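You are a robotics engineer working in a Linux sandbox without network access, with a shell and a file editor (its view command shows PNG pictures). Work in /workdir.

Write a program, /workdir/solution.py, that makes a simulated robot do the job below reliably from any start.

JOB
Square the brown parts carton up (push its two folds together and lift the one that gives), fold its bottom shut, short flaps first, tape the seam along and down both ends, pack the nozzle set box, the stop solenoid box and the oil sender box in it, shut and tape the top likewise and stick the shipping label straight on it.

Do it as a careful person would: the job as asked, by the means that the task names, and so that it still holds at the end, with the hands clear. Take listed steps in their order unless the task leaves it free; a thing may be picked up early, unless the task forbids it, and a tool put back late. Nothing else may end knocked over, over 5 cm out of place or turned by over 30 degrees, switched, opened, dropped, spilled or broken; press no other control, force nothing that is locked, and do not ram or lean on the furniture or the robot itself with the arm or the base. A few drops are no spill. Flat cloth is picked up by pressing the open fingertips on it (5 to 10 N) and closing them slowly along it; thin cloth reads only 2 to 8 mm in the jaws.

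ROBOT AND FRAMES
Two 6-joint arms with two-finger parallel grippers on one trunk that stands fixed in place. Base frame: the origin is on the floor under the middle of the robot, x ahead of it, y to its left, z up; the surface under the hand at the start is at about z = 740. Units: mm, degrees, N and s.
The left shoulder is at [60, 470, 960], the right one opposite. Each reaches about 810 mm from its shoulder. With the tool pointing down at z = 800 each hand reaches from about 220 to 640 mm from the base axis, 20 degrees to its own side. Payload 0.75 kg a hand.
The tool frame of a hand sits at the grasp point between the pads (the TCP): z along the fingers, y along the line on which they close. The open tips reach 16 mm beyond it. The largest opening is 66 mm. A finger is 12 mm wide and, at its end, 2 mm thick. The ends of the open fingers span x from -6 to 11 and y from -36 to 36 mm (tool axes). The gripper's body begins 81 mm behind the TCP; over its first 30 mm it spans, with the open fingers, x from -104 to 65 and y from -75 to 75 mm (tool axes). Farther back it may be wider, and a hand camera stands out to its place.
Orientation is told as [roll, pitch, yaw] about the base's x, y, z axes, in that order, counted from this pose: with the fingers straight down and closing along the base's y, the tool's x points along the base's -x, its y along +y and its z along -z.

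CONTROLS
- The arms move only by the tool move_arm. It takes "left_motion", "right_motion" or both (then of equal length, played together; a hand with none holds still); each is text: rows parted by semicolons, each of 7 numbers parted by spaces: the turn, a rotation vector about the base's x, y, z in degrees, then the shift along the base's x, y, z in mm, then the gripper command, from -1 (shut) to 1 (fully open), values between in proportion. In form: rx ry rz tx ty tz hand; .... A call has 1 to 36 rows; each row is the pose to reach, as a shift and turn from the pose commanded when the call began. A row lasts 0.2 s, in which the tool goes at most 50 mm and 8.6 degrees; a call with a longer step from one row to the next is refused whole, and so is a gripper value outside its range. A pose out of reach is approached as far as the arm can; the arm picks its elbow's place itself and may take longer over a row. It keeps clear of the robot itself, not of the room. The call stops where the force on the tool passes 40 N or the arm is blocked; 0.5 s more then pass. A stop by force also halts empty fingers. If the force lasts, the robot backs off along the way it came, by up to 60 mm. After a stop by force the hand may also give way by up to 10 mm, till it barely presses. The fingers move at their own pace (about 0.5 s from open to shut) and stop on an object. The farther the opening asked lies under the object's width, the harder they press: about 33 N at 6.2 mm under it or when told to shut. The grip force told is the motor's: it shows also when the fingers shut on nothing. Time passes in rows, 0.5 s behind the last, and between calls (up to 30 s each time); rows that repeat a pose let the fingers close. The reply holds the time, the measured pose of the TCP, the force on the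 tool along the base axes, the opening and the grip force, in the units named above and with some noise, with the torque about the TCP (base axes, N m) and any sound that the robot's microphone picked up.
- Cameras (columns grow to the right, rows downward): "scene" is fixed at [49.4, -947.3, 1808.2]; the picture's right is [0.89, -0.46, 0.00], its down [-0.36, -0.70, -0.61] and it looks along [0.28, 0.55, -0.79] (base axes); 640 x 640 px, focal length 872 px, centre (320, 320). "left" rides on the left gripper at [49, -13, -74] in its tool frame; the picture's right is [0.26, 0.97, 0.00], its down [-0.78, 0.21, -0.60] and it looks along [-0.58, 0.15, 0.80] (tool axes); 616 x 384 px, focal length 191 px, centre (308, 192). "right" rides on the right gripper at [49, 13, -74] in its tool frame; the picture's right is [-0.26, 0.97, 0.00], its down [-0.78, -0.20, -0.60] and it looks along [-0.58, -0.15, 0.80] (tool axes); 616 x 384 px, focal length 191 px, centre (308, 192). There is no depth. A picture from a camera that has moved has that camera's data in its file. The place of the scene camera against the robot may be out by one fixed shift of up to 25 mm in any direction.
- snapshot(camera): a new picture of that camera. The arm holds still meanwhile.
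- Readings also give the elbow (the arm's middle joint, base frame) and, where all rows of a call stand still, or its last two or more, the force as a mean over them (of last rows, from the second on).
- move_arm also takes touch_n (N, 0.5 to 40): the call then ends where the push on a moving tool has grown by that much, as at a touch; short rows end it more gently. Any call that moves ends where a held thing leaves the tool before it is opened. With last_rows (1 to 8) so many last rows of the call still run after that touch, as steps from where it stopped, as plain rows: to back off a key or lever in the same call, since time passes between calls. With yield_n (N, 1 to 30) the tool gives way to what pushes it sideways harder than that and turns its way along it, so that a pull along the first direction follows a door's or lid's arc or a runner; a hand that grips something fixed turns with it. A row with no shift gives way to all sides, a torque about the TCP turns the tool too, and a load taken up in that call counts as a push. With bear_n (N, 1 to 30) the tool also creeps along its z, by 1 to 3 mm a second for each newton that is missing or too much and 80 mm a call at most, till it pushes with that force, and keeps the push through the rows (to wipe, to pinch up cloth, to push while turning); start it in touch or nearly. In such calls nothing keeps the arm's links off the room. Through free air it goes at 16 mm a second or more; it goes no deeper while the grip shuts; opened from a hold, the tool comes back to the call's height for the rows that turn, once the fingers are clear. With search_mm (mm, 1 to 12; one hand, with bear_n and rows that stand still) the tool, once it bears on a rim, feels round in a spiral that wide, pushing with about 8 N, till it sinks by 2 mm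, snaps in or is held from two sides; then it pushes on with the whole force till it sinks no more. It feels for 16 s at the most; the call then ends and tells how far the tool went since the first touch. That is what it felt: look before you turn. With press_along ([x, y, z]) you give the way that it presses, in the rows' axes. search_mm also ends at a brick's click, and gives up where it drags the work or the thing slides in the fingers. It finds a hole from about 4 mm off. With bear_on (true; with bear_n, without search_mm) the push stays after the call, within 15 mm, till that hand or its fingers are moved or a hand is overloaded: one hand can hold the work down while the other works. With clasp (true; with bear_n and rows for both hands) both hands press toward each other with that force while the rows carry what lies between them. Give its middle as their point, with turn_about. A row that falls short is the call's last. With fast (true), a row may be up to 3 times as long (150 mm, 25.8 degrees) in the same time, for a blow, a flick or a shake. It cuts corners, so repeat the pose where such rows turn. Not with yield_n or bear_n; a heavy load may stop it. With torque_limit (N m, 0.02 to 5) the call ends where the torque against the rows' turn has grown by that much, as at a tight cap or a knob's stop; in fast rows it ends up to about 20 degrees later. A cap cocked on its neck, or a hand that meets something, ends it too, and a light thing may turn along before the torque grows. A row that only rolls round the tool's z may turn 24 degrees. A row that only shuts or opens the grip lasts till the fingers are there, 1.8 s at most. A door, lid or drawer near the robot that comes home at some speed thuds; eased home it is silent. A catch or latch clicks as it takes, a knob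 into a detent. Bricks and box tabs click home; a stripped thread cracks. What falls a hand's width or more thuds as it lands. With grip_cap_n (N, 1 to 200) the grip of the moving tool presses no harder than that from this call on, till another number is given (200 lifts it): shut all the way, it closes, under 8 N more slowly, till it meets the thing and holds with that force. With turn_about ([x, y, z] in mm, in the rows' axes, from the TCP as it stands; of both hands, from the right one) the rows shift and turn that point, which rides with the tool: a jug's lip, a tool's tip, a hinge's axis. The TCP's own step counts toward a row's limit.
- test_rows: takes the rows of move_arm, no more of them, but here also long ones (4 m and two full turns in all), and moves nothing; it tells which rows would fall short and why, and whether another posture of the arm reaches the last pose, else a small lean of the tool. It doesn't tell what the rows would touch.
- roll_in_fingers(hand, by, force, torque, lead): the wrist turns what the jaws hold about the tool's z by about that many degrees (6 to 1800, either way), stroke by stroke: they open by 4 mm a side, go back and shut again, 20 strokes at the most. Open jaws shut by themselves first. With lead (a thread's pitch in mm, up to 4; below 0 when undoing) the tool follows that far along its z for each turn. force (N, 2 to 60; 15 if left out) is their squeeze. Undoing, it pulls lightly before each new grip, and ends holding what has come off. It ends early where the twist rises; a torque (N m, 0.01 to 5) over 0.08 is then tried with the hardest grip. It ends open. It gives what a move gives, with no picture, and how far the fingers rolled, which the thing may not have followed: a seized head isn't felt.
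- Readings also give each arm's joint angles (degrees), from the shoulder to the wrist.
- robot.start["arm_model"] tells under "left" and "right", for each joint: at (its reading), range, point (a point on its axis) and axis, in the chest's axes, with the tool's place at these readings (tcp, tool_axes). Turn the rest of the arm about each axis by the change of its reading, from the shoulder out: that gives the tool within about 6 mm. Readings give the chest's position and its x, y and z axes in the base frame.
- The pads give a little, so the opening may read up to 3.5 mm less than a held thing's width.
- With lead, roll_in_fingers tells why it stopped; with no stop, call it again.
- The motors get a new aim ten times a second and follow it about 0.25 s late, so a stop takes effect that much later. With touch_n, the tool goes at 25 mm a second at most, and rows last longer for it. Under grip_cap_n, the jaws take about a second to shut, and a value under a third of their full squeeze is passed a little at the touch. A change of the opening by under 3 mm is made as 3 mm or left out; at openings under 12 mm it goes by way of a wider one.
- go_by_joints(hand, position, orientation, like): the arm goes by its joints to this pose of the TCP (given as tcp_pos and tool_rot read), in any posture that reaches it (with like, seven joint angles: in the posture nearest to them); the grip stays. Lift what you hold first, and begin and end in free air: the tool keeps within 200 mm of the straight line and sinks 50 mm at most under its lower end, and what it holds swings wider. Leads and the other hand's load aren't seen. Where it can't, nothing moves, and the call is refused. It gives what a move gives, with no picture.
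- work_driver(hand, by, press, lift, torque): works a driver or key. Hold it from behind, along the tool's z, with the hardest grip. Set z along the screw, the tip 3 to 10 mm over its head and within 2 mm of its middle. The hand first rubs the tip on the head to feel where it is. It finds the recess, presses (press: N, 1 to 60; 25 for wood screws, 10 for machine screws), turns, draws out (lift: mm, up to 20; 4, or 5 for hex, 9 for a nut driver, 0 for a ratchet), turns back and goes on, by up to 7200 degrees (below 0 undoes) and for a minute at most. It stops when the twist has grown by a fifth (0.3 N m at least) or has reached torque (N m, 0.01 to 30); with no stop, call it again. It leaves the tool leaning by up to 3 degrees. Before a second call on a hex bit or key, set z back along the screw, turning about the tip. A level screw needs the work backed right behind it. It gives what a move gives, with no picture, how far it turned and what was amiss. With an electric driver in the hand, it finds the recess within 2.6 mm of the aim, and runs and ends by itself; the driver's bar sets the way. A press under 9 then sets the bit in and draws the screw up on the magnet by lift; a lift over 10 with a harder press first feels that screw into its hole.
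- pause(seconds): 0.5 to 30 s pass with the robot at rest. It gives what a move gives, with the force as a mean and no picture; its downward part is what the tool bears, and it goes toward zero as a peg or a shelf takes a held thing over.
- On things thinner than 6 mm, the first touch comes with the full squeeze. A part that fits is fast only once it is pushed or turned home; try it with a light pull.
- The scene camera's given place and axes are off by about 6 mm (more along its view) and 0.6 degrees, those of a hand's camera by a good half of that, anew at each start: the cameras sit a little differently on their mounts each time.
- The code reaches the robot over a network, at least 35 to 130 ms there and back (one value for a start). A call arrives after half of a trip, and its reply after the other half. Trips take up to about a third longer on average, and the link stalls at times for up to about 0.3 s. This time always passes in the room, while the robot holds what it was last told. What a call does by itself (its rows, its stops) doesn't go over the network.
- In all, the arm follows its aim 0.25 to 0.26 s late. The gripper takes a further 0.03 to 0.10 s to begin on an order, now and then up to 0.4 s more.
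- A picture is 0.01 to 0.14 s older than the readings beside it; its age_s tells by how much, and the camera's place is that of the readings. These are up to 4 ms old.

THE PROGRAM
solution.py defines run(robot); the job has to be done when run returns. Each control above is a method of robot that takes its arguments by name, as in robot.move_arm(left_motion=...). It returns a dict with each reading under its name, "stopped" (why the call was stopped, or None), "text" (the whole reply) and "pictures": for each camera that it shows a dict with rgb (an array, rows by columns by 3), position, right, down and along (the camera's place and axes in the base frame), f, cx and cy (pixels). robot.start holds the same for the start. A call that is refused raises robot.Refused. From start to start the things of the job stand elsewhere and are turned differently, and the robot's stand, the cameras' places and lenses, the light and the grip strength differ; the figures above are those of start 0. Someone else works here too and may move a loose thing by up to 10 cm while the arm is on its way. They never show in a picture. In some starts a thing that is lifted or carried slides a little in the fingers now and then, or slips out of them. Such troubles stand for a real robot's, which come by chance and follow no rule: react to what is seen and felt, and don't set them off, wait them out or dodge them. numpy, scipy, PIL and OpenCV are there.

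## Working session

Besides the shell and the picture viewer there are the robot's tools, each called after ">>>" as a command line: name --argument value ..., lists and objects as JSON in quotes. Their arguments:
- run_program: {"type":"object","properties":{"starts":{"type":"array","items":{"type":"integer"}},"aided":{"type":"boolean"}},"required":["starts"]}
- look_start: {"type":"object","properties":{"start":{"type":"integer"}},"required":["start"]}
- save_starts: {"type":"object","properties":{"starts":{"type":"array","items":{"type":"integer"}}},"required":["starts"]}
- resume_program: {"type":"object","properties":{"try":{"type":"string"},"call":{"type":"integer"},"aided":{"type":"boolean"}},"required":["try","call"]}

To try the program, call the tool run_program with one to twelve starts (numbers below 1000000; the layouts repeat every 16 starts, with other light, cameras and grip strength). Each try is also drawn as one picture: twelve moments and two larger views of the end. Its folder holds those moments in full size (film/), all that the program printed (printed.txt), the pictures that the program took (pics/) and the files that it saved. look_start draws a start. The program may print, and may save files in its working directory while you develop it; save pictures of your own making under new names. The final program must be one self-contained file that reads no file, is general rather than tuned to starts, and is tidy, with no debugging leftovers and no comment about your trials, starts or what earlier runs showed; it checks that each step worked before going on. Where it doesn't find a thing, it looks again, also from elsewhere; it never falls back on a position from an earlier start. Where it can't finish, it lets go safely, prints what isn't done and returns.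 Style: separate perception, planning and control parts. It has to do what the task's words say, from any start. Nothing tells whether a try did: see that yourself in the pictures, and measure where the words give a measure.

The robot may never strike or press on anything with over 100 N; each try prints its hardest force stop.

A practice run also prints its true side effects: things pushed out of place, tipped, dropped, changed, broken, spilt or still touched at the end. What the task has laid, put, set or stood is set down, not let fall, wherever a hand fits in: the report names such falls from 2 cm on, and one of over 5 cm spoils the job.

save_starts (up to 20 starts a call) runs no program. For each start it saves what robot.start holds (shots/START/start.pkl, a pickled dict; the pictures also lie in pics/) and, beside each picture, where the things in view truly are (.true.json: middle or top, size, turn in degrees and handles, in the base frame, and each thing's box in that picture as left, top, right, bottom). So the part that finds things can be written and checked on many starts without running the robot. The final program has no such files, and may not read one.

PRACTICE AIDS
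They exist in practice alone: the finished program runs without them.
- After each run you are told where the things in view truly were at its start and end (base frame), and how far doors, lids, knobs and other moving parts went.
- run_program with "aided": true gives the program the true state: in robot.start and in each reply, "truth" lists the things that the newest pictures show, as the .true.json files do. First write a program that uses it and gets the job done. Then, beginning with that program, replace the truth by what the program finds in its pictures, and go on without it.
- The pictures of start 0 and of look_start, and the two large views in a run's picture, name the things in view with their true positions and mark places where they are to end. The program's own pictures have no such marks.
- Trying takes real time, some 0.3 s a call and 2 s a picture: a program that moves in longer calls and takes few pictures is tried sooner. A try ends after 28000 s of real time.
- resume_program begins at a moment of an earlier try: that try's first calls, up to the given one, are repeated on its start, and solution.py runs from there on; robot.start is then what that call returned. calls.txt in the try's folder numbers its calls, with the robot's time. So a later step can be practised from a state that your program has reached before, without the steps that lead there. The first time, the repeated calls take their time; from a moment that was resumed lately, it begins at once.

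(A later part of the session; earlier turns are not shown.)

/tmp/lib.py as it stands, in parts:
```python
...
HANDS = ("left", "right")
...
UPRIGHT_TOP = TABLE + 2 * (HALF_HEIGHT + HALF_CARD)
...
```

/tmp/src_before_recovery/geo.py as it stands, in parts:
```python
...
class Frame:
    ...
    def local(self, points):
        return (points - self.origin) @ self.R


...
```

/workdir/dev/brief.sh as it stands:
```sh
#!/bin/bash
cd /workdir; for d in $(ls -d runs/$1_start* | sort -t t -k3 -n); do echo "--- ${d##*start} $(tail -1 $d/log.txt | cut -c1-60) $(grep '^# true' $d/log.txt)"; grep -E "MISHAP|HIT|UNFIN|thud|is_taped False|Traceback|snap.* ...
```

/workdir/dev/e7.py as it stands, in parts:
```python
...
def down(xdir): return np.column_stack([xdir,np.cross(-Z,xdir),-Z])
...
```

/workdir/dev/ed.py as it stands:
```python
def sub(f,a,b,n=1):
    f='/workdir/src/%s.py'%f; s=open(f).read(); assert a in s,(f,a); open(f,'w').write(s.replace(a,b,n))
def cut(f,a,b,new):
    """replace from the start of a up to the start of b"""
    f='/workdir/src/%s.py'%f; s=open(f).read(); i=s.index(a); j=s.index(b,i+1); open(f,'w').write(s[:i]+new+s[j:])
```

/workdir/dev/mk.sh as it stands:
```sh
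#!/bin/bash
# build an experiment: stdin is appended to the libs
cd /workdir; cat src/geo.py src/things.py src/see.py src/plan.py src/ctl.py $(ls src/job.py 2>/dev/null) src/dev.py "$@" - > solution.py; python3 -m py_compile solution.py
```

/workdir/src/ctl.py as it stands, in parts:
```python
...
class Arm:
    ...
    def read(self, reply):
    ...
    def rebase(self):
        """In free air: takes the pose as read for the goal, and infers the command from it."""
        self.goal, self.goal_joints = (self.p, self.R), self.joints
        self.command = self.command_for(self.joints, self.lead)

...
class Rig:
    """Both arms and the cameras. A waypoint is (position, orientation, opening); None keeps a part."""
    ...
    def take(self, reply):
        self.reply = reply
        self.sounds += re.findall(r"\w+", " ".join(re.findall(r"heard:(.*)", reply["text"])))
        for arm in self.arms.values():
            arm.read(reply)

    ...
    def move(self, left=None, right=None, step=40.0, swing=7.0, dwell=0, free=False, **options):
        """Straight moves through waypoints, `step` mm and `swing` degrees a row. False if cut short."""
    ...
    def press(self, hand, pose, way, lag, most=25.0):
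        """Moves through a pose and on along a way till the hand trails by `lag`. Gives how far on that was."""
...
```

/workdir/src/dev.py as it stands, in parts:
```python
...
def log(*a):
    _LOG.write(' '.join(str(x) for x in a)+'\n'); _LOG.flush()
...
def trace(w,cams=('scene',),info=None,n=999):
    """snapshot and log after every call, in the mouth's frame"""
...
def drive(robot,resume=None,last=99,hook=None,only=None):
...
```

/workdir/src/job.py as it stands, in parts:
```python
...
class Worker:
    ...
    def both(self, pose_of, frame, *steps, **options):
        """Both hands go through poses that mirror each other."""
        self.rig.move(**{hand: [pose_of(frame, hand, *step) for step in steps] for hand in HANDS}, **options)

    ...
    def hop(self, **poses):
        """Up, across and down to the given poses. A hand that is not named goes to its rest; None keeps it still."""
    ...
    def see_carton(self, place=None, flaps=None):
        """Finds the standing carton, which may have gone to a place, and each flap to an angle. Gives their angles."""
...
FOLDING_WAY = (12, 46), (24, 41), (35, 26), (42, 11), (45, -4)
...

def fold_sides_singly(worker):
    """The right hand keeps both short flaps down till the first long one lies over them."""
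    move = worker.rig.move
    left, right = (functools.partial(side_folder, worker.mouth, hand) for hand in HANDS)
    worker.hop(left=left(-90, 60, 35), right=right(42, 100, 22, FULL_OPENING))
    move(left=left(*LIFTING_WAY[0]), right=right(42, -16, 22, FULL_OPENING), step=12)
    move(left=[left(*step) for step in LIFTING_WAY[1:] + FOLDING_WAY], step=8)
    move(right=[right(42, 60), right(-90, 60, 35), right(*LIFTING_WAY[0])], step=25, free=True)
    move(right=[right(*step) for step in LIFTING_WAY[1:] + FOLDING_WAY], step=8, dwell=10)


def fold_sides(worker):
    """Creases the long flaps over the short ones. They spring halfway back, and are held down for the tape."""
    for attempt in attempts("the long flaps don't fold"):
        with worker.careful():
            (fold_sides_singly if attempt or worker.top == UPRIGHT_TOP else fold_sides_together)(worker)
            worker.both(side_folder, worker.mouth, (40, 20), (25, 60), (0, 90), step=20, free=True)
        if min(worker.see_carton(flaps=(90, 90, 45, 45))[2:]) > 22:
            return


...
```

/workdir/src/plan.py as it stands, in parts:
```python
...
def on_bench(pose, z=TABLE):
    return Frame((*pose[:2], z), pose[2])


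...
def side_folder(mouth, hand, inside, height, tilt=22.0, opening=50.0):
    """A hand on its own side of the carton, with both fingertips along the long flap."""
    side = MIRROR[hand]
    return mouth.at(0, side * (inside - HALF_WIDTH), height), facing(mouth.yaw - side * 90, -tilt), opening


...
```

>>> run_program --starts '[64,65,59,60,73,71]' --aided true

```text
start 64: the program ran to its end; ended at 967 s after 591 calls; force stops 0; side effects: none; picture: runs/151_start64/film.png
truly, at the start (base frame, mm): brown parts carton middle [366.0, -256.0, 742.0], turned -79.0 degrees; nozzle set box middle [282.0, 13.0, 756.0], turned -82.0 degrees; brown parts carton inside top [322.0, -265.0, 813.0], turned -79.0 degrees; stop solenoid box middle [376.0, 9.0, 762.0], turned -95.0 degrees; oil sender box middle [370.0, 155.0, 760.0], turned -25.0 degrees; shipping label middle [541.0, 13.0, 815.0], turned -116.0 degrees; brown parts carton back wall middle [392.0, -394.0, 751.0], turned to 178.0 degrees (shut 90.0, open 0.0); brown parts carton back top flap middle [477.0, -378.0, 751.0], turned to 0.0 degrees (shut 90.0, open 0.0); brown parts carton right wall middle [397.0, -424.0, 744.0], turned to 2.0 degrees (shut 90.0, open 0.0); brown parts carton left wall middle [360.0, -227.0, 748.0], turned to 2.0 degrees (shut 90.0, open 0.0); brown parts carton left bottom flap middle [279.0, -242.0, 748.0], turned to 0.0 degrees (shut 90.0, open 0.0); brown parts carton back bottom flap middle [307.0, -410.0, 751.0], turned to 0.0 degrees (shut 90.0, open 0.0); brown parts carton right top flap middle [478.0, -408.0, 744.0], turned to -0.0 degrees (shut 90.0, open 0.0); brown parts carton right bottom flap middle [316.0, -439.0, 744.0],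 turned to -0.0 degrees (shut 90.0, open 0.0); brown parts carton left top flap middle [441.0, -211.0, 748.0], turned to 0.0 degrees (shut 90.0, open 0.0); brown parts carton front top flap middle [451.0, -240.0, 742.0], turned to 0.0 degrees (shut 90.0, open 0.0)
truly, at the end (base frame, mm): brown parts carton middle [381.0, -9.0, 792.0], turned -18.0 degrees; shipping label middle [376.0, -44.0, 845.0], turned -108.0 degrees; brown parts carton back top flap middle [352.0, -113.0, 843.0], turned to 89.9 degrees (shut 90.0, open 0.0); brown parts carton back wall middle [341.0, -147.0, 792.0], turned to 91.8 degrees (shut 90.0, open 0.0); blue tape gun middle [456.0, -583.0, 769.0], turned -3.0 degrees; brown parts carton left top flap middle [298.0, -56.0, 839.0], turned to 90.0 degrees (shut 90.0, open 0.0); brown parts carton right wall middle [458.0, -110.0, 792.0], turned to 88.2 degrees (shut 90.0, open 0.0); brown parts carton front top flap middle [370.0, -43.0, 843.0], turned to 90.3 degrees (shut 90.0, open 0.0)
truly, parts that move: brown parts carton back wall turns from 90 (shut) to 0 (open) degrees: 178 at the start, 45 to 178 on the way, 91.8 at the end; brown parts carton back top flap turns from 90 (shut) to 0 (open) degrees: 0 at the start, -116.5 to 90.3 on the way, 89.9 at the end; brown parts carton right wall turns from 90 (shut) to 0 (open) degrees: 2 at the start, 2 to 135 on the way, 88.2 at the end; brown parts carton left wall turns from 90 (shut) to 0 (open) degrees: 2 at the start, 2 to 135 on the way, 88.2 at the end; brown parts carton left bottom flap turns from 90 (shut) to 0 (open) degrees: 0 at the start, 0 to 172 on the way, 89.7 at the end; brown parts carton back bottom flap turns from 90 (shut) to 0 (open) degrees: 0 at the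 start, -0.5 to 90.5 on the way, 90 at the end; brown parts carton right top flap turns from 90 (shut) to 0 (open) degrees: -0 at the start, -0 to 130 on the way, 90 at the end; brown parts carton right bottom flap turns from 90 (shut) to 0 (open) degrees: -0 at the start, -0 to 172 on the way, 89.7 at the end

start 65: the program ran to its end; ended at 946 s after 563 calls; force stops 0; side effects: none; picture: runs/151_start65/film.png
truly, at the start (base frame, mm): brown parts carton middle [470.0, -94.0, 742.0], turned -68.0 degrees; nozzle set box middle [361.0, 281.0, 756.0], turned -170.0 degrees; brown parts carton inside top [429.0, -111.0, 813.0], turned -68.0 degrees; stop solenoid box middle [346.0, 111.0, 762.0], turned -40.0 degrees; oil sender box middle [544.0, 86.0, 760.0], turned -159.0 degrees; shipping label middle [516.0, 198.0, 815.0], turned -91.0 degrees; brown parts carton left bottom flap middle [382.0, -97.0, 748.0], turned to 0.0 degrees (shut 90.0, open 0.0); brown parts carton front bottom flap middle [390.0, -127.0, 742.0], turned to 0.0 degrees (shut 90.0, open 0.0); brown parts carton back bottom flap middle [443.0, -256.0, 751.0], turned to 0.0 degrees (shut 90.0, open 0.0); brown parts carton left wall middle [459.0, -66.0, 748.0], turned to 2.0 degrees (shut 90.0, open 0.0); brown parts carton right bottom flap middle [459.0, -282.0, 744.0], turned to -0.0 degrees (shut 90.0, open 0.0); brown parts carton back wall middle [523.0, -223.0, 751.0], turned to 178.0 degrees (shut 90.0, open 0.0); brown parts carton right wall middle [535.0, -251.0, 744.0], turned to 2.0 degrees (shut 90.0, open 0.0); brown parts carton left top flap middle [535.0, -35.0, 748.0], turned to 0.0 degrees (shut 90.0, open 0.0); brown parts carton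 front top flap middle [550.0, -61.0, 742.0], turned to 0.0 degrees (shut 90.0, open 0.0); label feeder middle [549.0, 198.0, 777.0], turned -91.0 degrees
truly, at the end (base frame, mm): brown parts carton middle [382.0, 6.0, 792.0], turned -18.0 degrees; shipping label middle [369.0, -33.0, 845.0], turned -108.0 degrees; brown parts carton back top flap middle [351.0, -98.0, 843.0], turned to 90.0 degrees (shut 90.0, open 0.0); brown parts carton back wall middle [340.0, -132.0, 792.0], turned to 91.2 degrees (shut 90.0, open 0.0); blue tape gun middle [515.0, -512.0, 769.0], turned -17.0 degrees; label feeder middle [549.0, 198.0, 777.0], turned -91.0 degrees; brown parts carton right top flap middle [424.0, -84.0, 839.0], turned to 90.0 degrees (shut 90.0, open 0.0); brown parts carton right wall middle [458.0, -95.0, 792.0], turned to 88.8 degrees (shut 90.0, open 0.0); brown parts carton front top flap middle [371.0, -28.0, 843.0], turned to 90.3 degrees (shut 90.0, open 0.0)
truly, parts that move: brown parts carton left bottom flap turns from 90 (shut) to 0 (open) degrees: 0 at the start, 0 to 172 on the way, 89.8 at the end; brown parts carton front bottom flap turns from 90 (shut) to 0 (open) degrees: 0 at the start, 0 to 90.7 on the way, 90.1 at the end; brown parts carton back bottom flap turns from 90 (shut) to 0 (open) degrees: 0 at the start, 0 to 90.7 on the way, 90.1 at the end; brown parts carton left wall turns from 90 (shut) to 0 (open) degrees: 2 at the start, 2 to 135 on the way, 88.8 at the end; brown parts carton right bottom flap turns from 90 (shut) to 0 (open) degrees: -0 at the start, -0 to 172 on the way, 89.7 at the end; brown parts carton back wall turns from 90 (shut) to 0 (open) degrees: 178 at the start, 45 to 178 on the way, 91.2 at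 the end; brown parts carton right wall turns from 90 (shut) to 0 (open) degrees: 2 at the start, 2 to 135 on the way, 88.8 at the end; brown parts carton left top flap turns from 90 (shut) to 0 (open) degrees: 0 at the start, 0 to 136.6 on the way, 90 at the end

start 59: the program ran to its end; ended at 348 s after 207 calls; force stops 1, the hardest at 45 N; side effects: none; picture: runs/151_start59/film.png
truly, at the start (base frame, mm): brown parts carton middle [395.0, -170.0, 742.0], turned -96.0 degrees; nozzle set box middle [367.0, 68.0, 756.0], turned 111.0 degrees; brown parts carton inside top [350.0, -166.0, 813.0], turned -96.0 degrees; stop solenoid box middle [570.0, -69.0, 762.0], turned -95.0 degrees; oil sender box middle [401.0, 187.0, 760.0], turned -180.0 degrees; shipping label middle [493.0, 115.0, 815.0], turned -82.0 degrees; brown parts carton back top flap middle [466.0, -319.0, 751.0], turned to 0.0 degrees (shut 90.0, open 0.0); brown parts carton back wall middle [380.0, -309.0, 751.0], turned to 178.0 degrees (shut 90.0, open 0.0); brown parts carton right top flap middle [459.0, -348.0, 744.0], turned to -0.0 degrees (shut 90.0, open 0.0); brown parts carton right wall middle [377.0, -340.0, 744.0], turned to 2.0 degrees (shut 90.0, open 0.0); label feeder middle [526.0, 120.0, 777.0], turned -82.0 degrees; brown parts carton back bottom flap middle [294.0, -300.0, 751.0], turned to 0.0 degrees (shut 90.0, open 0.0); brown parts carton front top flap middle [481.0, -180.0, 742.0], turned to 0.0 degrees (shut 90.0, open 0.0); brown parts carton right bottom flap middle [295.0, -331.0, 744.0], turned to -0.0 degrees (shut 90.0, open 0.0); brown parts carton left top flap middle [480.0, -149.0, 748.0], turned to 0.0 degrees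 (shut 90.0, open 0.0); brown parts carton left wall middle [398.0, -140.0, 748.0], turned to 2.0 degrees (shut 90.0, open 0.0)
truly, at the end (base frame, mm): brown parts carton middle [347.0, -109.0, 861.0], turned 157.0 degrees; brown parts carton inside top [319.0, -176.0, 906.0], turned 157.0 degrees; stop solenoid box middle [487.0, 267.0, 762.0], turned -90.0 degrees; shipping label middle [493.0, 115.0, 815.0], turned -82.0 degrees; brown parts carton front bottom flap middle [345.0, -114.0, 948.0], turned to 7.5 degrees (shut 90.0, open 0.0); brown parts carton back bottom flap middle [297.0, -213.0, 933.0], turned to 53.2 degrees (shut 90.0, open 0.0); brown parts carton right bottom flap middle [254.0, -150.0, 905.0], turned to 95.3 degrees (shut 90.0, open 0.0); brown parts carton left bottom flap middle [378.0, -199.0, 905.0], turned to 95.0 degrees (shut 90.0, open 0.0); brown parts carton right wall middle [222.0, -135.0, 861.0], turned to 87.7 degrees (shut 90.0, open 0.0); brown parts carton left wall middle [410.0, -214.0, 861.0], turned to 87.7 degrees (shut 90.0, open 0.0); brown parts carton back wall middle [286.0, -239.0, 861.0], turned to 92.3 degrees (shut 90.0, open 0.0); brown parts carton right top flap middle [223.0, -134.0, 779.0], turned to 0.0 degrees (shut 90.0, open 0.0); brown parts carton left top flap middle [410.0, -214.0, 779.0], turned to 0.3 degrees (shut 90.0, open 0.0); brown parts carton back top flap middle [287.0, -235.0, 775.0], turned to 7.0 degrees (shut 90.0, open 0.0); brown parts carton front top flap middle [346.0, -110.0, 775.0], turned to 1.6 degrees (shut 90.0, open 0.0); blue tape gun middle [409.0, -612.0, 769.0], turned 0.0 degrees
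truly, parts that move: brown parts carton back top flap turns from 90 (shut) to 0 (open) degrees: 0 at the start, -2.7 to 17.3 on the way, 7 at the end; brown parts carton back wall turns from 90 (shut) to 0 (open) degrees: 178 at the start, 45 to 178 on the way, 92.3 at the end; brown parts carton right top flap turns from 90 (shut) to 0 (open) degrees: -0 at the start, -0 to -0 on the way, 0 at the end; brown parts carton right wall turns from 90 (shut) to 0 (open) degrees: 2 at the start, 2 to 135 on the way, 87.7 at the end; brown parts carton back bottom flap turns from 90 (shut) to 0 (open) degrees: 0 at the start, -1.5 to 90.7 on the way, 53.2 at the end; brown parts carton front top flap turns from 90 (shut) to 0 (open) degrees: 0 at the start, -3.2 to 3 on the way, 1.6 at the end; brown parts carton right bottom flap turns from 90 (shut) to 0 (open) degrees: -0 at the start, -0 to 172 on the way, 95.3 at the end; brown parts carton left top flap turns from 90 (shut) to 0 (open) degrees: 0 at the start, 0 to 0.4 on the way, 0.3 at the end

start 60: the program ran to its end; ended at 1071 s after 636 calls; force stops 0; side effects: none; picture: runs/151_start60/film.png
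truly, at the start (base frame, mm): brown parts carton middle [381.0, -182.0, 742.0], turned -68.0 degrees; nozzle set box middle [333.0, 160.0, 756.0], turned 102.0 degrees; brown parts carton inside top [339.0, -199.0, 813.0], turned -68.0 degrees; stop solenoid box middle [358.0, 10.0, 762.0], turned -140.0 degrees; oil sender box middle [544.0, -42.0, 760.0], turned 93.0 degrees; shipping label middle [458.0, 110.0, 815.0], turned -100.0 degrees; label feeder middle [491.0, 105.0, 777.0], turned -100.0 degrees; brown parts carton back wall middle [433.0, -311.0, 751.0], turned to 178.0 degrees (shut 90.0, open 0.0); brown parts carton right wall middle [445.0, -340.0, 744.0], turned to 2.0 degrees (shut 90.0, open 0.0); brown parts carton back bottom flap middle [353.0, -344.0, 751.0], turned to 0.0 degrees (shut 90.0, open 0.0); brown parts carton back top flap middle [513.0, -279.0, 751.0], turned to 0.0 degrees (shut 90.0, open 0.0); brown parts carton right bottom flap middle [368.0, -370.0, 744.0], turned to -0.0 degrees (shut 90.0, open 0.0); brown parts carton right top flap middle [521.0, -308.0, 744.0], turned to -0.0 degrees (shut 90.0, open 0.0); blue tape gun middle [447.0, -523.0, 769.0], turned 31.0 degrees; brown parts carton left wall middle [369.0, -154.0, 748.0], turned to 2.0 degrees (shut 90.0, open 0.0); brown parts carton front bottom flap middle [301.0, -214.0, 742.0], turned to 0.0 degrees (shut 90.0, open 0.0)
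truly, at the end (base frame, mm): brown parts carton middle [380.0, 2.0, 792.0], turned -20.0 degrees; shipping label middle [368.0, -36.0, 845.0], turned -110.0 degrees; blue tape gun middle [462.0, -525.0, 769.0], turned 29.0 degrees; brown parts carton back top flap middle [347.0, -101.0, 843.0], turned to 90.0 degrees (shut 90.0, open 0.0); brown parts carton back wall middle [335.0, -134.0, 792.0], turned to 91.7 degrees (shut 90.0, open 0.0); brown parts carton right top flap middle [420.0, -89.0, 839.0], turned to 90.0 degrees (shut 90.0, open 0.0); label feeder middle [491.0, 105.0, 777.0], turned -100.0 degrees; brown parts carton left top flap middle [296.0, -43.0, 839.0], turned to 90.0 degrees (shut 90.0, open 0.0); brown parts carton right wall middle [454.0, -101.0, 792.0], turned to 88.3 degrees (shut 90.0, open 0.0); brown parts carton back bottom flap middle [347.0, -101.0, 742.0], turned to 90.0 degrees (shut 90.0, open 0.0); brown parts carton front top flap middle [368.0, -31.0, 843.0], turned to 90.3 degrees (shut 90.0, open 0.0); brown parts carton left wall middle [262.0, -31.0, 792.0], turned to 88.3 degrees (shut 90.0, open 0.0)
truly, parts that move: brown parts carton back wall turns from 90 (shut) to 0 (open) degrees: 178 at the start, 45 to 178 on the way, 91.7 at the end; brown parts carton right wall turns from 90 (shut) to 0 (open) degrees: 2 at the start, 2 to 135 on the way, 88.3 at the end; brown parts carton back bottom flap turns from 90 (shut) to 0 (open) degrees: 0 at the start, 0 to 90.5 on the way, 90 at the end; brown parts carton back top flap turns from 90 (shut) to 0 (open) degrees: 0 at the start, -113.6 to 90.3 on the way, 90 at the end; brown parts carton right bottom flap turns from 90 (shut) to 0 (open) degrees: -0 at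 the start, -0 to 172 on the way, 89.7 at the end; brown parts carton right top flap turns from 90 (shut) to 0 (open) degrees: -0 at the start, -0 to 130.3 on the way, 90 at the end; brown parts carton left wall turns from 90 (shut) to 0 (open) degrees: 2 at the start, 2 to 135 on the way, 88.3 at the end; brown parts carton front bottom flap turns from 90 (shut) to 0 (open) degrees: 0 at the start, 0 to 90.6 on the way, 90 at the end

start 73: the program ran to its end; ended at 989 s after 606 calls; force stops 0; side effects: none; picture: runs/151_start73/film.png
truly, at the start (base frame, mm): nozzle set box middle [322.0, 168.0, 756.0], turned -15.0 degrees; brown parts carton inside top [271.0, -153.0, 813.0], turned -71.0 degrees; stop solenoid box middle [381.0, 261.0, 762.0], turned -81.0 degrees; oil sender box middle [416.0, 75.0, 760.0], turned -97.0 degrees; shipping label middle [530.0, 179.0, 815.0], turned -70.0 degrees; brown parts carton left wall middle [303.0, -111.0, 748.0], turned to 2.0 degrees (shut 90.0, open 0.0); brown parts carton left top flap middle [381.0, -84.0, 748.0], turned to 0.0 degrees (shut 90.0, open 0.0); brown parts carton front top flap middle [395.0, -111.0, 742.0], turned to 0.0 degrees (shut 90.0, open 0.0); brown parts carton left bottom flap middle [225.0, -137.0, 748.0], turned to 0.0 degrees (shut 90.0, open 0.0); label feeder middle [561.0, 190.0, 777.0], turned -70.0 degrees; brown parts carton front bottom flap middle [232.0, -167.0, 742.0], turned to 0.0 degrees (shut 90.0, open 0.0); brown parts carton back wall middle [359.0, -271.0, 751.0], turned to 178.0 degrees (shut 90.0, open 0.0); brown parts carton back top flap middle [440.0, -243.0, 751.0], turned to 0.0 degrees (shut 90.0, open 0.0); brown parts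 carton back bottom flap middle [277.0, -299.0, 751.0], turned to 0.0 degrees (shut 90.0, open 0.0); brown parts carton right wall middle [368.0, -300.0, 744.0], turned to 2.0 degrees (shut 90.0, open 0.0); brown parts carton right top flap middle [446.0, -273.0, 744.0], turned to -0.0 degrees (shut 90.0, open 0.0)
truly, at the end (base frame, mm): brown parts carton middle [387.0, 2.0, 792.0], turned -22.0 degrees; shipping label middle [377.0, -36.0, 845.0], turned -110.0 degrees; brown parts carton back top flap middle [351.0, -100.0, 843.0], turned to 90.0 degrees (shut 90.0, open 0.0); brown parts carton back wall middle [338.0, -133.0, 792.0], turned to 92.0 degrees (shut 90.0, open 0.0); blue tape gun middle [498.0, -492.0, 769.0], turned -16.0 degrees; brown parts carton right top flap middle [424.0, -91.0, 839.0], turned to 90.0 degrees (shut 90.0, open 0.0); label feeder middle [561.0, 190.0, 777.0], turned -70.0 degrees; brown parts carton left top flap middle [302.0, -40.0, 839.0], turned to 90.0 degrees (shut 90.0, open 0.0); brown parts carton right wall middle [457.0, -103.0, 792.0], turned to 88.0 degrees (shut 90.0, open 0.0); brown parts carton front top flap middle [374.0, -31.0, 843.0], turned to 90.4 degrees (shut 90.0, open 0.0); brown parts carton left wall middle [268.0, -28.0, 792.0], turned to 88.0 degrees (shut 90.0, open 0.0)
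truly, parts that move: brown parts carton left wall turns from 90 (shut) to 0 (open) degrees: 2 at the start, 2 to 135 on the way, 88 at the end; brown parts carton left top flap turns from 90 (shut) to 0 (open) degrees: 0 at the start, 0 to 128.4 on the way, 90 at the end; brown parts carton front top flap turns from 90 (shut) to 0 (open) degrees: 0 at the start, -111.6 to 90.4 on the way, 90.4 at the end; brown parts carton left bottom flap turns from 90 (shut) to 0 (open) degrees: 0 at the start, 0 to 172 on the way, 89.7 at the end; brown parts carton front bottom flap turns from 90 (shut) to 0 (open) degrees: 0 at the start, 0 to 90.5 on the way, 90 at the end; brown parts carton back wall turns from 90 (shut) to 0 (open) degrees: 178 at the start, 45 to 178 on the way, 92 at the end; brown parts carton back top flap turns from 90 (shut) to 0 (open) degrees: 0 at the start, -117.9 to 90.3 on the way, 90 at the end; brown parts carton back bottom flap turns from 90 (shut) to 0 (open) degrees: 0 at the start, 0 to 90.4 on the way, 90 at the end

start 71: the program ran to its end; ended at 955 s after 578 calls; force stops 0; side effects: none; picture: runs/151_start71/film.png
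truly, at the start (base frame, mm): nozzle set box middle [349.0, 327.0, 756.0], turned -24.0 degrees; brown parts carton inside top [312.0, -75.0, 813.0], turned -110.0 degrees; stop solenoid box middle [309.0, 153.0, 762.0], turned -165.0 degrees; oil sender box middle [450.0, 103.0, 760.0], turned -131.0 degrees; shipping label middle [478.0, 259.0, 815.0], turned -107.0 degrees; brown parts carton left bottom flap middle [287.0, -34.0, 748.0], turned to 0.0 degrees (shut 90.0, open 0.0); brown parts carton front bottom flap middle [273.0, -61.0, 742.0], turned to 0.0 degrees (shut 90.0, open 0.0); brown parts carton left wall middle [365.0, -62.0, 748.0], turned to 2.0 degrees (shut 90.0, open 0.0); label feeder middle [510.0, 249.0, 777.0], turned -107.0 degrees; brown parts carton back bottom flap middle [226.0, -193.0, 751.0], turned to 0.0 degrees (shut 90.0, open 0.0); brown parts carton left top flap middle [442.0, -89.0, 748.0], turned to 0.0 degrees (shut 90.0, open 0.0); brown parts carton back wall middle [307.0, -222.0, 751.0], turned to 178.0 degrees (shut 90.0, open 0.0); brown parts carton front top flap middle [436.0, -119.0, 742.0], turned to 0.0 degrees (shut 90.0, open 0.0); brown parts carton right bottom flap middle [220.0, -222.0, 744.0], turned to -0.0 degrees (shut 90.0, open 0.0); brown parts carton right wall middle [297.0, -250.0, 744.0], turned to 2.0 degrees (shut 90.0, open 0.0); brown parts carton back top flap middle [389.0, -251.0, 751.0], turned to 0.0 degrees (shut 90.0, open 0.0)
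truly, at the end (base frame, mm): brown parts carton middle [380.0, 0.0, 792.0], turned -21.0 degrees; shipping label middle [367.0, -39.0, 845.0], turned -111.0 degrees; blue tape gun middle [449.0, -388.0, 769.0], turned 21.0 degrees; label feeder middle [510.0, 249.0, 777.0], turned -107.0 degrees; brown parts carton back top flap middle [347.0, -103.0, 843.0], turned to 90.0 degrees (shut 90.0, open 0.0); brown parts carton back wall middle [334.0, -136.0, 792.0], turned to 92.4 degrees (shut 90.0, open 0.0); brown parts carton right top flap middle [418.0, -93.0, 839.0], turned to 90.0 degrees (shut 90.0, open 0.0); brown parts carton left top flap middle [295.0, -43.0, 839.0], turned to 90.0 degrees (shut 90.0, open 0.0); brown parts carton right wall middle [452.0, -104.0, 792.0], turned to 87.6 degrees (shut 90.0, open 0.0); brown parts carton front top flap middle [367.0, -33.0, 843.0], turned to 90.3 degrees (shut 90.0, open 0.0); brown parts carton back bottom flap middle [347.0, -103.0, 742.0], turned to 90.0 degrees (shut 90.0, open 0.0); brown parts carton left wall middle [261.0, -32.0, 792.0], turned to 87.6 degrees (shut 90.0, open 0.0)
truly, parts that move: brown parts carton left bottom flap turns from 90 (shut) to 0 (open) degrees: 0 at the start, 0 to 172 on the way, 89.7 at the end; brown parts carton front bottom flap turns from 90 (shut) to 0 (open) degrees: 0 at the start, 0 to 90.6 on the way, 90.1 at the end; brown parts carton left wall turns from 90 (shut) to 0 (open) degrees: 2 at the start, 2 to 135 on the way, 87.6 at the end; brown parts carton back bottom flap turns from 90 (shut) to 0 (open) degrees: 0 at the start, 0 to 90.5 on the way, 90 at the end; brown parts carton left top flap turns from 90 (shut) to 0 (open) degrees: 0 at the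 start, 0 to 134 on the way, 90 at the end; brown parts carton back wall turns from 90 (shut) to 0 (open) degrees: 178 at the start, 45 to 178 on the way, 92.4 at the end; brown parts carton front top flap turns from 90 (shut) to 0 (open) degrees: 0 at the start, -113.4 to 90.7 on the way, 90.3 at the end; brown parts carton right bottom flap turns from 90 (shut) to 0 (open) degrees: -0 at the start, -0 to 172 on the way, 89.7 at the end
```

```bash
cd /workdir; dev/brief.sh 151; cat > dev/snd.sh <<'EOF'
#!/bin/bash
for r in runs/$1_start*; do echo -n "$r: "; grep -B2 -A3 "press r" $r/log.txt | grep "SND\|press r" | sed 's/SND#[0-9]*//; s/rip/R/g; s/snap/S/g; s/[ ,]//g; s/#[0-9]*pressrlag1./ /; s/depth/d/' | tr '\n' '|'; echo; done
EOF
chmod +x dev/snd.sh; dev/snd.sh 151
```

```text
--- 59 UNFINISHED the long flaps don't fold 
  MISHAP#49 the right hand doesn't hold what it should < take_box:1922 check_grip:1786
  MISHAP#197 a hand has run into something < fold_sides:2266 fold_sides_singly:2257
  HIT#198 stopped in row 24 (right hand): the force on the tool passed its limit at 45 N (the readings are from after th l p336,-98,934 F-1,4,-0 q59,6
UNFINISHED the long flaps don't fold
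--- 60 == ck17 @636 t=1071.1 END # true -5,35,0 y-0 t0
  SND#89 thud
  MISHAP#148 the fold doesn't give < square_carton:2132 crack_open:2095
  MISHAP#384 the left hand doesn't hold what it should < take_box:1922 check_grip:1786
--- 64 == ck17 @591 t=967.3 END # true 2,35,0 y-0 t0
  STOP#402 stopped in row 4 (right hand): the held thing left the tool; the comma []
--- 65 == ck17 @563 t=946.4 END # true -8,33,0 y-0 t0
  MISHAP#92 the fold doesn't give < square_carton:2132 crack_open:2095
--- 71 == ck17 @578 t=955.4 END # true -5,30,0 y-1 t0
--- 73 == ck17 @606 t=988.8 END # true 0,35,0 y1 t0
  MISHAP#90 the fold doesn't give < square_carton:2132 crack_open:2095
  MISHAP#152 the fold doesn't give < square_carton:2132 crack_open:2095
runs/151_start59: 
runs/151_start60: R|R| d18F9|R|S|RR|R| d17F10|RS|
runs/151_start64: R|R| d19F10|S|RR|R| d16F8|RS|
runs/151_start65: R|R| d15F9|R|S|R|R| d19F10|R|S|
runs/151_start71: R|R| d23F10|R| d25F9|RS|R|R| d23F9|R|S|
runs/151_start73: R|R| d15F10|R|S|RR|R| d10F10|S|
```

```bash
cd /workdir && sed -n '/== ck2/,$p' runs/151_start59/log.txt | cut -c1-260; echo; grep -B6 -A6 "thud" runs/151_start60/log.txt | cut -c1-200; sed -n '/^def end_folder/,/^def seam_holder/p' src/plan.py; sed -n '/^def taping_place/,$p' src/plan.py
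```

```text
== ck2 @140 t=202.1 stand_upturned
  DIP r 4,-29,122,27,73,-66 > 89,-11,121,-54,77,15 1047/992/1030 stand_upturned
#159 sees_standing 362,-70,-22,-0,-2,-4,4 true 363,-66,-23 b0 f0 l0 r0 w87
== ck3 @159 t=234.6 fold_ends
#172 sees_standing 362,-68,-21,105,90,-4,-1 true 362,-66,-21 b-1 f-1 l95 r95 w90
== ck4 @172 t=254.0 fold_sides
#182 sees_standing 340,-122,-22,83,123,-1,25 true 340,-120,-23 b30 f1 l95 r95 w87
  IKWARN#185 left [ 55.  52.  27.  16.  90. 122.] 6
  IKWARN#188 left [ 58.  64.  11.  16.  93. 126.] -3
#194 sees_standing 314,-178,-25,56,91,3,64 true 314,-176,-25 b52 f1 l98 r98 w87
  IKWARN#197 left [ 55.  61.  11.  20.  94. 123.] -1
  MISHAP#197 a hand has run into something < fold_sides:2266 fold_sides_singly:2257
  HIT#198 stopped in row 24 (right hand): the force on the tool passed its limit at 45 N (the readings are from after th l p336,-98,934 F-1,4,-0 q59,60,14,16,92,128
  IKWARN#198 left [ 60.  61.  14.  13.  92. 127.] 0
  IKWARN#199 left [ 59.  53.  26.  14.  88. 126.] 5
#207 sees_standing 317,-174,-25,109,90,10,51 true 316,-174,-25 b53 f8 l95 r95 w88
UNFINISHED the long flaps don't fold

#67 take_box oil r/0/-30/9/0 w41
#78 locate oil 397,-1,90 err 2,-3,-1
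#78 plan_carry oil 397,-1,90 to 550,210,90
#82 glance oil left 398,0,91 err 3,-2,-0
#86 take_box oil l/0/-15/0/0 w39
  STOP#89 stopped in row 4 (left hand): the held thing left the tool; the comman []
  SND#89 thud
#98 locate oil 522,207,90 err 3,-6,-0
#98 plan_carry oil 522,207,90 to 550,210,90
#102 glance oil left 522,212,90 err 3,-1,0
#106 take_box oil l/0/0/0/0 w39
#117 locate oil 550,202,89 err 4,-8,-1
#122 glance carton left right 383,-185,-68 err 2,-3,-0
def end_folder(mouth, hand, inside, height, opening):
    """A hand across its end of the carton, with the inner finger that far inside the wall."""
    side = MIRROR[hand]
    p = mouth.at(side * (HALF_LENGTH - inside + opening / 2), side * 22, height)
    return p, facing(mouth.yaw + side * 90, 12), opening


def side_folder(mouth, hand, inside, height, tilt=22.0, opening=50.0):
    """A hand on its own side of the carton, with both fingertips along the long flap."""
    side = MIRROR[hand]
    return mouth.at(0, side * (inside - HALF_WIDTH), height), facing(mouth.yaw - side * 90, -tilt), opening


def seam_holder(mouth, along, height):
def taping_place(poses):
    room = room_of(poses, GUN, LABEL)
    return vec(*cheapest(product(range(352, 363, 5), range(-84, -59, 8), (-20,)), lambda v: abs(v[0] - 362) + 0.2 * abs(v[1] + 68),
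                         lambda v: crowding(on_bench(v).place(np.vstack([STANDING_POINTS, GUN_POINTS])), room, 18))[0])


def packing_place(poses):
    def reach(place):
        mouth = on_bench(place, UPRIGHT_TOP)
        packing = [in_carton(name, mouth, Hold("left", 0, 0, 0, BOXES[name][1] / 6), lift) for name in BOXES for lift in (0, 150)]
        return sum(strain("left", pose) for pose in packing) + strain("right", end_folder(mouth, "right", -16, 88, 6))

    room = room_of(poses, GUN, LABEL)
    return vec(*cheapest(product(range(322, 351, 7), range(-60, 11, 10), (-20, -10)), lambda v: 0.2 * abs(v[0] - 350) + 0.1 * v[1],
                         reach, lambda v: 3 * crowding(on_bench(v).place(STANDING_POINTS), room, 25))[0])


def work_space(taping, packing):
    """Points over the part of the table that the carton and the hands around it take up."""
    return np.vstack([on_bench(taping).place(filled([block((-135, 165), (-200, 110), (0, 40))])),
                      on_bench(packing).place(filled([block((-125, 125), (-100, 165), (0, 40))]))])
```

View /workdir/runs/151_start59/film.png

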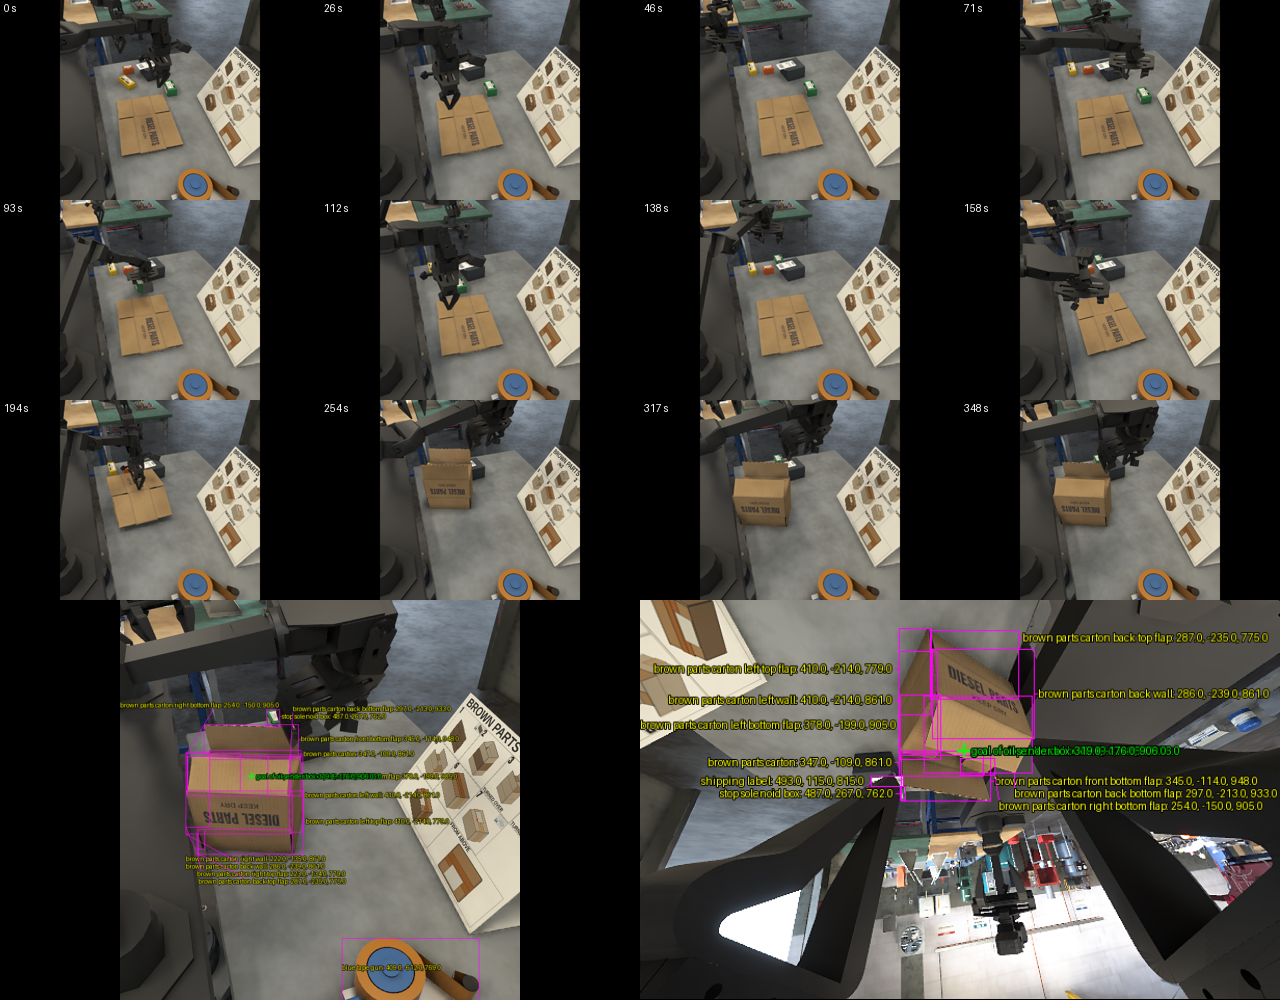

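```bash
cd /workdir && grep "sees_standing" runs/1[45]*_start*/log.txt -A1 | grep -B1 "== ck5" | grep sees | sed 's/runs.//; s/.log.txt.#[0-9]* sees_standing//' | cut -c1-120; dev/mk.sh <<'EOF'
def run(robot):
    def f(w):
        mouth=w.mouth
        w.hop(**{hand: side_folder(mouth, hand, -25, 92) for hand in HANDS})
        w.both(side_folder, mouth, (-25, 46), step=15, free=True)
        trace(w)
        for s in ((-12,46),(0,46),(12,46),(24,41),(35,26),(42,11),(45,-4)):
            w.both(side_folder, mouth, s, step=7)
    drive(robot,resume=('151_start59',4),only=[f])
EOF
```

```text
140_start29 355,-66,-21,104,86,47,60 true 354,-74,-22 b47 f46 l95 r93 w89
140_start46 354,-63,-23,106,83,81,50 true 354,-67,-24 b48 f49 l101 r101 w89
140_start50 361,-69,-23,105,89,50,49 true 356,-70,-23 b49 f49 l94 r95 w89
140_start51 357,-66,-23,105,90,50,50 true 362,-64,-22 b48 f47 l95 r95 w91
140_start52 357,-63,-21,90,90,47,46 true 364,-65,-23 b49 f46 l96 r97 w88
140_start63 356,-81,-22,105,89,48,51 true 358,-81,-23 b49 f47 l98 r96 w89
144_start53 355,-62,-23,81,83,70,50 true 354,-64,-24 b49 f49 l93 r95 w88
144_start54 360,-62,-22,94,105,59,100 true 352,-64,-20 b49 f49 l96 r96 w92
144_start55 357,-66,-21,105,90,59,50 true 352,-66,-19 b48 f48 l96 r97 w92
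144_start56 359,-71,-22,90,104,54,50 true 358,-72,-21 b47 f49 l98 r95 w90
144_start57 362,-68,-23,90,105,50,53 true 362,-68,-25 b49 f48 l98 r97 w88
144_start58 360,-66,-25,105,90,75,53 true 360,-66,-26 b49 f49 l101 r101 w88
151_start60 354,-71,-21,85,90,50,50 true 352,-68,-21 b49 f49 l95 r93 w89
151_start64 357,-72,-22,105,105,50,49 true 355,-75,-23 b49 f49 l96 r93 w89
151_start65 354,-76,-22,90,84,63,54 true 349,-73,-21 b49 f49 l97 r96 w90
151_start71 354,-66,-21,83,90,50,53 true 352,-66,-22 b49 f48 l97 r96 w88
151_start73 354,-68,-23,107,90,50,48 true 354,-68,-24 b49 f49 l94 r89 w89
```

>>> resume_program --try "151_start59" --call 172 --aided true

```text
start 59: the program ran to its end; ended at 272 s after 17 calls; force stops 0; side effects: pk carton back bottom is still touched; pk carton front bottom is still touched; picture: runs/152_start59/film.png
truly, at the start (base frame, mm): brown parts carton middle [395.0, -170.0, 742.0], turned -96.0 degrees; nozzle set box middle [367.0, 68.0, 756.0], turned 111.0 degrees; brown parts carton inside top [350.0, -166.0, 813.0], turned -96.0 degrees; stop solenoid box middle [570.0, -69.0, 762.0], turned -95.0 degrees; oil sender box middle [401.0, 187.0, 760.0], turned -180.0 degrees; shipping label middle [493.0, 115.0, 815.0], turned -82.0 degrees; brown parts carton back top flap middle [466.0, -319.0, 751.0], turned to 0.0 degrees (shut 90.0, open 0.0); brown parts carton back wall middle [380.0, -309.0, 751.0], turned to 178.0 degrees (shut 90.0, open 0.0); brown parts carton right top flap middle [459.0, -348.0, 744.0], turned to -0.0 degrees (shut 90.0, open 0.0); brown parts carton right wall middle [377.0, -340.0, 744.0], turned to 2.0 degrees (shut 90.0, open 0.0); label feeder middle [526.0,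 120.0, 777.0], turned -82.0 degrees; brown parts carton back bottom flap middle [294.0, -300.0, 751.0], turned to 0.0 degrees (shut 90.0, open 0.0); brown parts carton front top flap middle [481.0, -180.0, 742.0], turned to 0.0 degrees (shut 90.0, open 0.0); brown parts carton right bottom flap middle [295.0, -331.0, 744.0], turned to -0.0 degrees (shut 90.0, open 0.0); brown parts carton left top flap middle [480.0, -149.0, 748.0], turned to 0.0 degrees (shut 90.0, open 0.0); brown parts carton left wall middle [398.0, -140.0, 748.0], turned to 2.0 degrees (shut 90.0, open 0.0)
truly, at the end (base frame, mm): brown parts carton middle [391.0, -4.0, 861.0], turned 159.0 degrees; nozzle set box middle [311.0, 237.0, 756.0], turned 89.0 degrees; brown parts carton inside top [365.0, -71.0, 906.0], turned 159.0 degrees; stop solenoid box middle [487.0, 267.0, 762.0], turned -90.0 degrees; oil sender box middle [401.0, 187.0, 760.0], turned -180.0 degrees; shipping label middle [493.0, 115.0, 815.0], turned -82.0 degrees; brown parts carton front bottom flap middle [378.0, -37.0, 912.0], turned to 90.5 degrees (shut 90.0, open 0.0); brown parts carton back bottom flap middle [346.0, -102.0, 913.0], turned to 89.0 degrees (shut 90.0, open 0.0); brown parts carton left bottom flap middle [425.0, -92.0, 905.0], turned to 95.0 degrees (shut 90.0, open 0.0); brown parts carton right bottom flap middle [300.0, -48.0, 905.0], turned to 95.3 degrees (shut 90.0, open 0.0); brown parts carton back wall middle [334.0, -136.0, 861.0], turned to 92.8 degrees (shut 90.0, open 0.0); brown parts carton left wall middle [457.0, -106.0, 861.0], turned to 87.2 degrees (shut 90.0, open 0.0); brown parts carton right wall middle [267.0, -34.0, 861.0], turned to 87.2 degrees (shut 90.0, open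 0.0); brown parts carton front top flap middle [391.0, -4.0, 775.0], turned to 0.1 degrees (shut 90.0, open 0.0); brown parts carton back top flap middle [334.0, -135.0, 775.0], turned to 1.3 degrees (shut 90.0, open 0.0); brown parts carton left top flap middle [457.0, -106.0, 779.0], turned to 0.2 degrees (shut 90.0, open 0.0)
truly, parts that move: brown parts carton back top flap turns from 90 (shut) to 0 (open) degrees: 0 at the start, -2.7 to 1.4 on the way, 1.3 at the end; brown parts carton back wall turns from 90 (shut) to 0 (open) degrees: 178 at the start, 45 to 178 on the way, 92.8 at the end; brown parts carton right top flap turns from 90 (shut) to 0 (open) degrees: -0 at the start, -0 to -0 on the way, 0 at the end; brown parts carton right wall turns from 90 (shut) to 0 (open) degrees: 2 at the start, 2 to 135 on the way, 87.2 at the end; brown parts carton back bottom flap turns from 90 (shut) to 0 (open) degrees: 0 at the start, -1.5 to 89 on the way, 89 at the end; brown parts carton front top flap turns from 90 (shut) to 0 (open) degrees: 0 at the start, 0 to 1.3 on the way, 0.1 at the end; brown parts carton right bottom flap turns from 90 (shut) to 0 (open) degrees: -0 at the start, -0 to 172 on the way, 95.3 at the end; brown parts carton left top flap turns from 90 (shut) to 0 (open) degrees: 0 at the start, 0 to 0.4 on the way, 0.2 at the end
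```

```bash
cd /workdir && cat runs/152_start59/log.txt | cut -c1-200; ls runs/152_start59/pics
```

```text
== ck4 @172 t=254.3 f
#176 f l p-2,83,44 e-2,-1,-2 F-8,5,-2 w50 r p1,-84,48 e1,-0,2 F-1,-5,-3 w50 true 362,-68,-22 b-1 f-0 l95 w89
#178 f l p4,77,43 e4,6,-3 F-8,8,-2 w50 r p2,-74,46 e2,-2,0 F-1,-10,0 w50 true 362,-68,-23 b9 f7 l95 w87
#180 f l p6,71,45 e6,12,-1 F-7,11,-0 w50 r p2,-62,47 e2,-3,1 F-2,-12,0 w50 true 362,-68,-23 b21 f14 l95 w87
#182 f l p7,59,41 e7,11,-0 F-8,12,0 w50 r p2,-51,42 e2,-3,1 F-2,-12,1 w50 true 362,-69,-23 b35 f29 l95 w87
#184 f l p8,44,31 e8,7,5 F1,6,5 w50 r p3,-38,29 e3,-1,3 F-1,-10,2 w50 true 362,-70,-23 b55 f48 l95 w87
#186 f l p8,36,15 e8,6,4 F5,3,8 w50 r p3,-30,18 e3,0,7 F-1,-8,3 w50 true 362,-68,-24 b68 f71 l95 w87
#188 f l p8,32,3 e8,5,7 F6,3,14 w50 r p2,-27,2 e2,0,6 F2,-3,8 w50 true 362,-70,-23 b89 f90 l95 r95 w87
== ck5 @189 t=271.8 END
202_scene.json
202_scene.png
207_scene.json
207_scene.png
209_scene.json
209_scene.png
211_scene.json
211_scene.png
213_scene.json
213_scene.png
215_scene.json
215_scene.png
217_scene.json
217_scene.png
219_scene.json
219_scene.png
```

```bash
cd /workdir && python3 - <<'EOF'
exec(open('/workdir/dev/ed.py').read())
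sub('job','''def fold_sides_singly(worker):''','''def fold_sides_in_turn(worker):
    """A stiff flap has pushed the empty carton aside. The hands push it back, and the softer flap holds it down."""
    rig, place = worker.rig, on_bench(worker.taping_place, worker.top)
    wide = -25 - abs(place.local(worker.mouth.origin)[1])
    worker.hop(**{hand: side_folder(place, hand, wide, 92, 35) for hand in HANDS})
    worker.both(side_folder, place, (wide, -20, 35), step=20, free=True)
    worker.both(side_folder, place, (-2, -20, 35), step=8)
    for _, hand in sorted(zip(worker.standing[5:], HANDS), reverse=True):
        way = [side_folder(place, hand, *step) for step in ((-20, -15, 35), (-20, 46), *FOLDING_WAY)]
        rig.move(step=8, dwell=10, **{hand: way})
        rig.press(hand, way[-1], -Z, 14)


def fold_sides_singly(worker):''')
sub('job','''            (fold_sides_singly if attempt or worker.top == UPRIGHT_TOP else fold_sides_together)(worker)
            worker.both(side_folder, worker.mouth, (40, 20), (25, 60), (0, 90), step=20, free=True)
        if min(worker.see_carton(flaps=(90, 90, 45, 45))[2:]) > 22:
            return''','''            (fold_sides_singly if worker.top == UPRIGHT_TOP else fold_sides_in_turn if attempt else fold_sides_together)(worker)
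            worker.both(side_folder, worker.mouth, (40, 20), (25, 60), (0, 90), step=20, free=True)
        if min(worker.see_carton(worker.taping_place, (90, 90, 45, 45))[2:]) > 22:
            return''')
EOF
sed -n '/^def find_standing_carton/,/^def find_tipped/p' src/see.py; grep -n "HANDS\s*=\|HANDS," src/geo.py | head -3; sed -n 180,184p runs/151_start59/calls.txt | cut -c1-120
```

```text
def find_standing_carton(pictures, top, guesses):
    """Its place, its heading and the angles of the four upper flaps."""
    model = standing_carton(top)
    start = search(model, guesses, (25, 25, 12, 15, 15, 15, 15), pictures)
    return sure(Fit(model, start, (15, 15, 8, 12, 12, 12, 12), pictures))


def find_tipped_carton(pictures, guess):
99:HANDS = ("left", "right")
180 279.6 s snapshot
181 279.7 s snapshot
182 279.8 s snapshot
183 286.9 s move_arm
184 287.9 s move_arm
```

```bash
cd /workdir && python3 - <<'EOF'
exec(open('/workdir/dev/ed.py').read())
sub('job','''    worker.both(side_folder, place, (-2, -20, 35), step=8)
''','''    worker.both(side_folder, place, (-2, -20, 35), step=8)
    worker.standing[:3] = worker.taping_place
''')
sub('job',"worker.see_carton(worker.taping_place, (90, 90, 45, 45))[2:]","worker.see_carton(flaps=(90, 90, 45, 45))[2:]")
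EOF
dev/mk.sh <<'EOF'
def run(robot):
    def f(w):
        w.rig.take(robot.start)
        for a in w.rig.arms.values(): a.rebase()
        w.see_carton(flaps=(90,90,45,45))
        send=Rig.send
        trace(w)
        fold_sides_in_turn(w)
        Rig.send=send
        w.both(side_folder, w.mouth, (40, 20), (25, 60), (0, 90), step=20, free=True)
        w.see_carton(flaps=(90,90,45,45))
    drive(robot,resume=('151_start59',4),only=[f,tape_seam])
EOF
```

```text
(no output)
```

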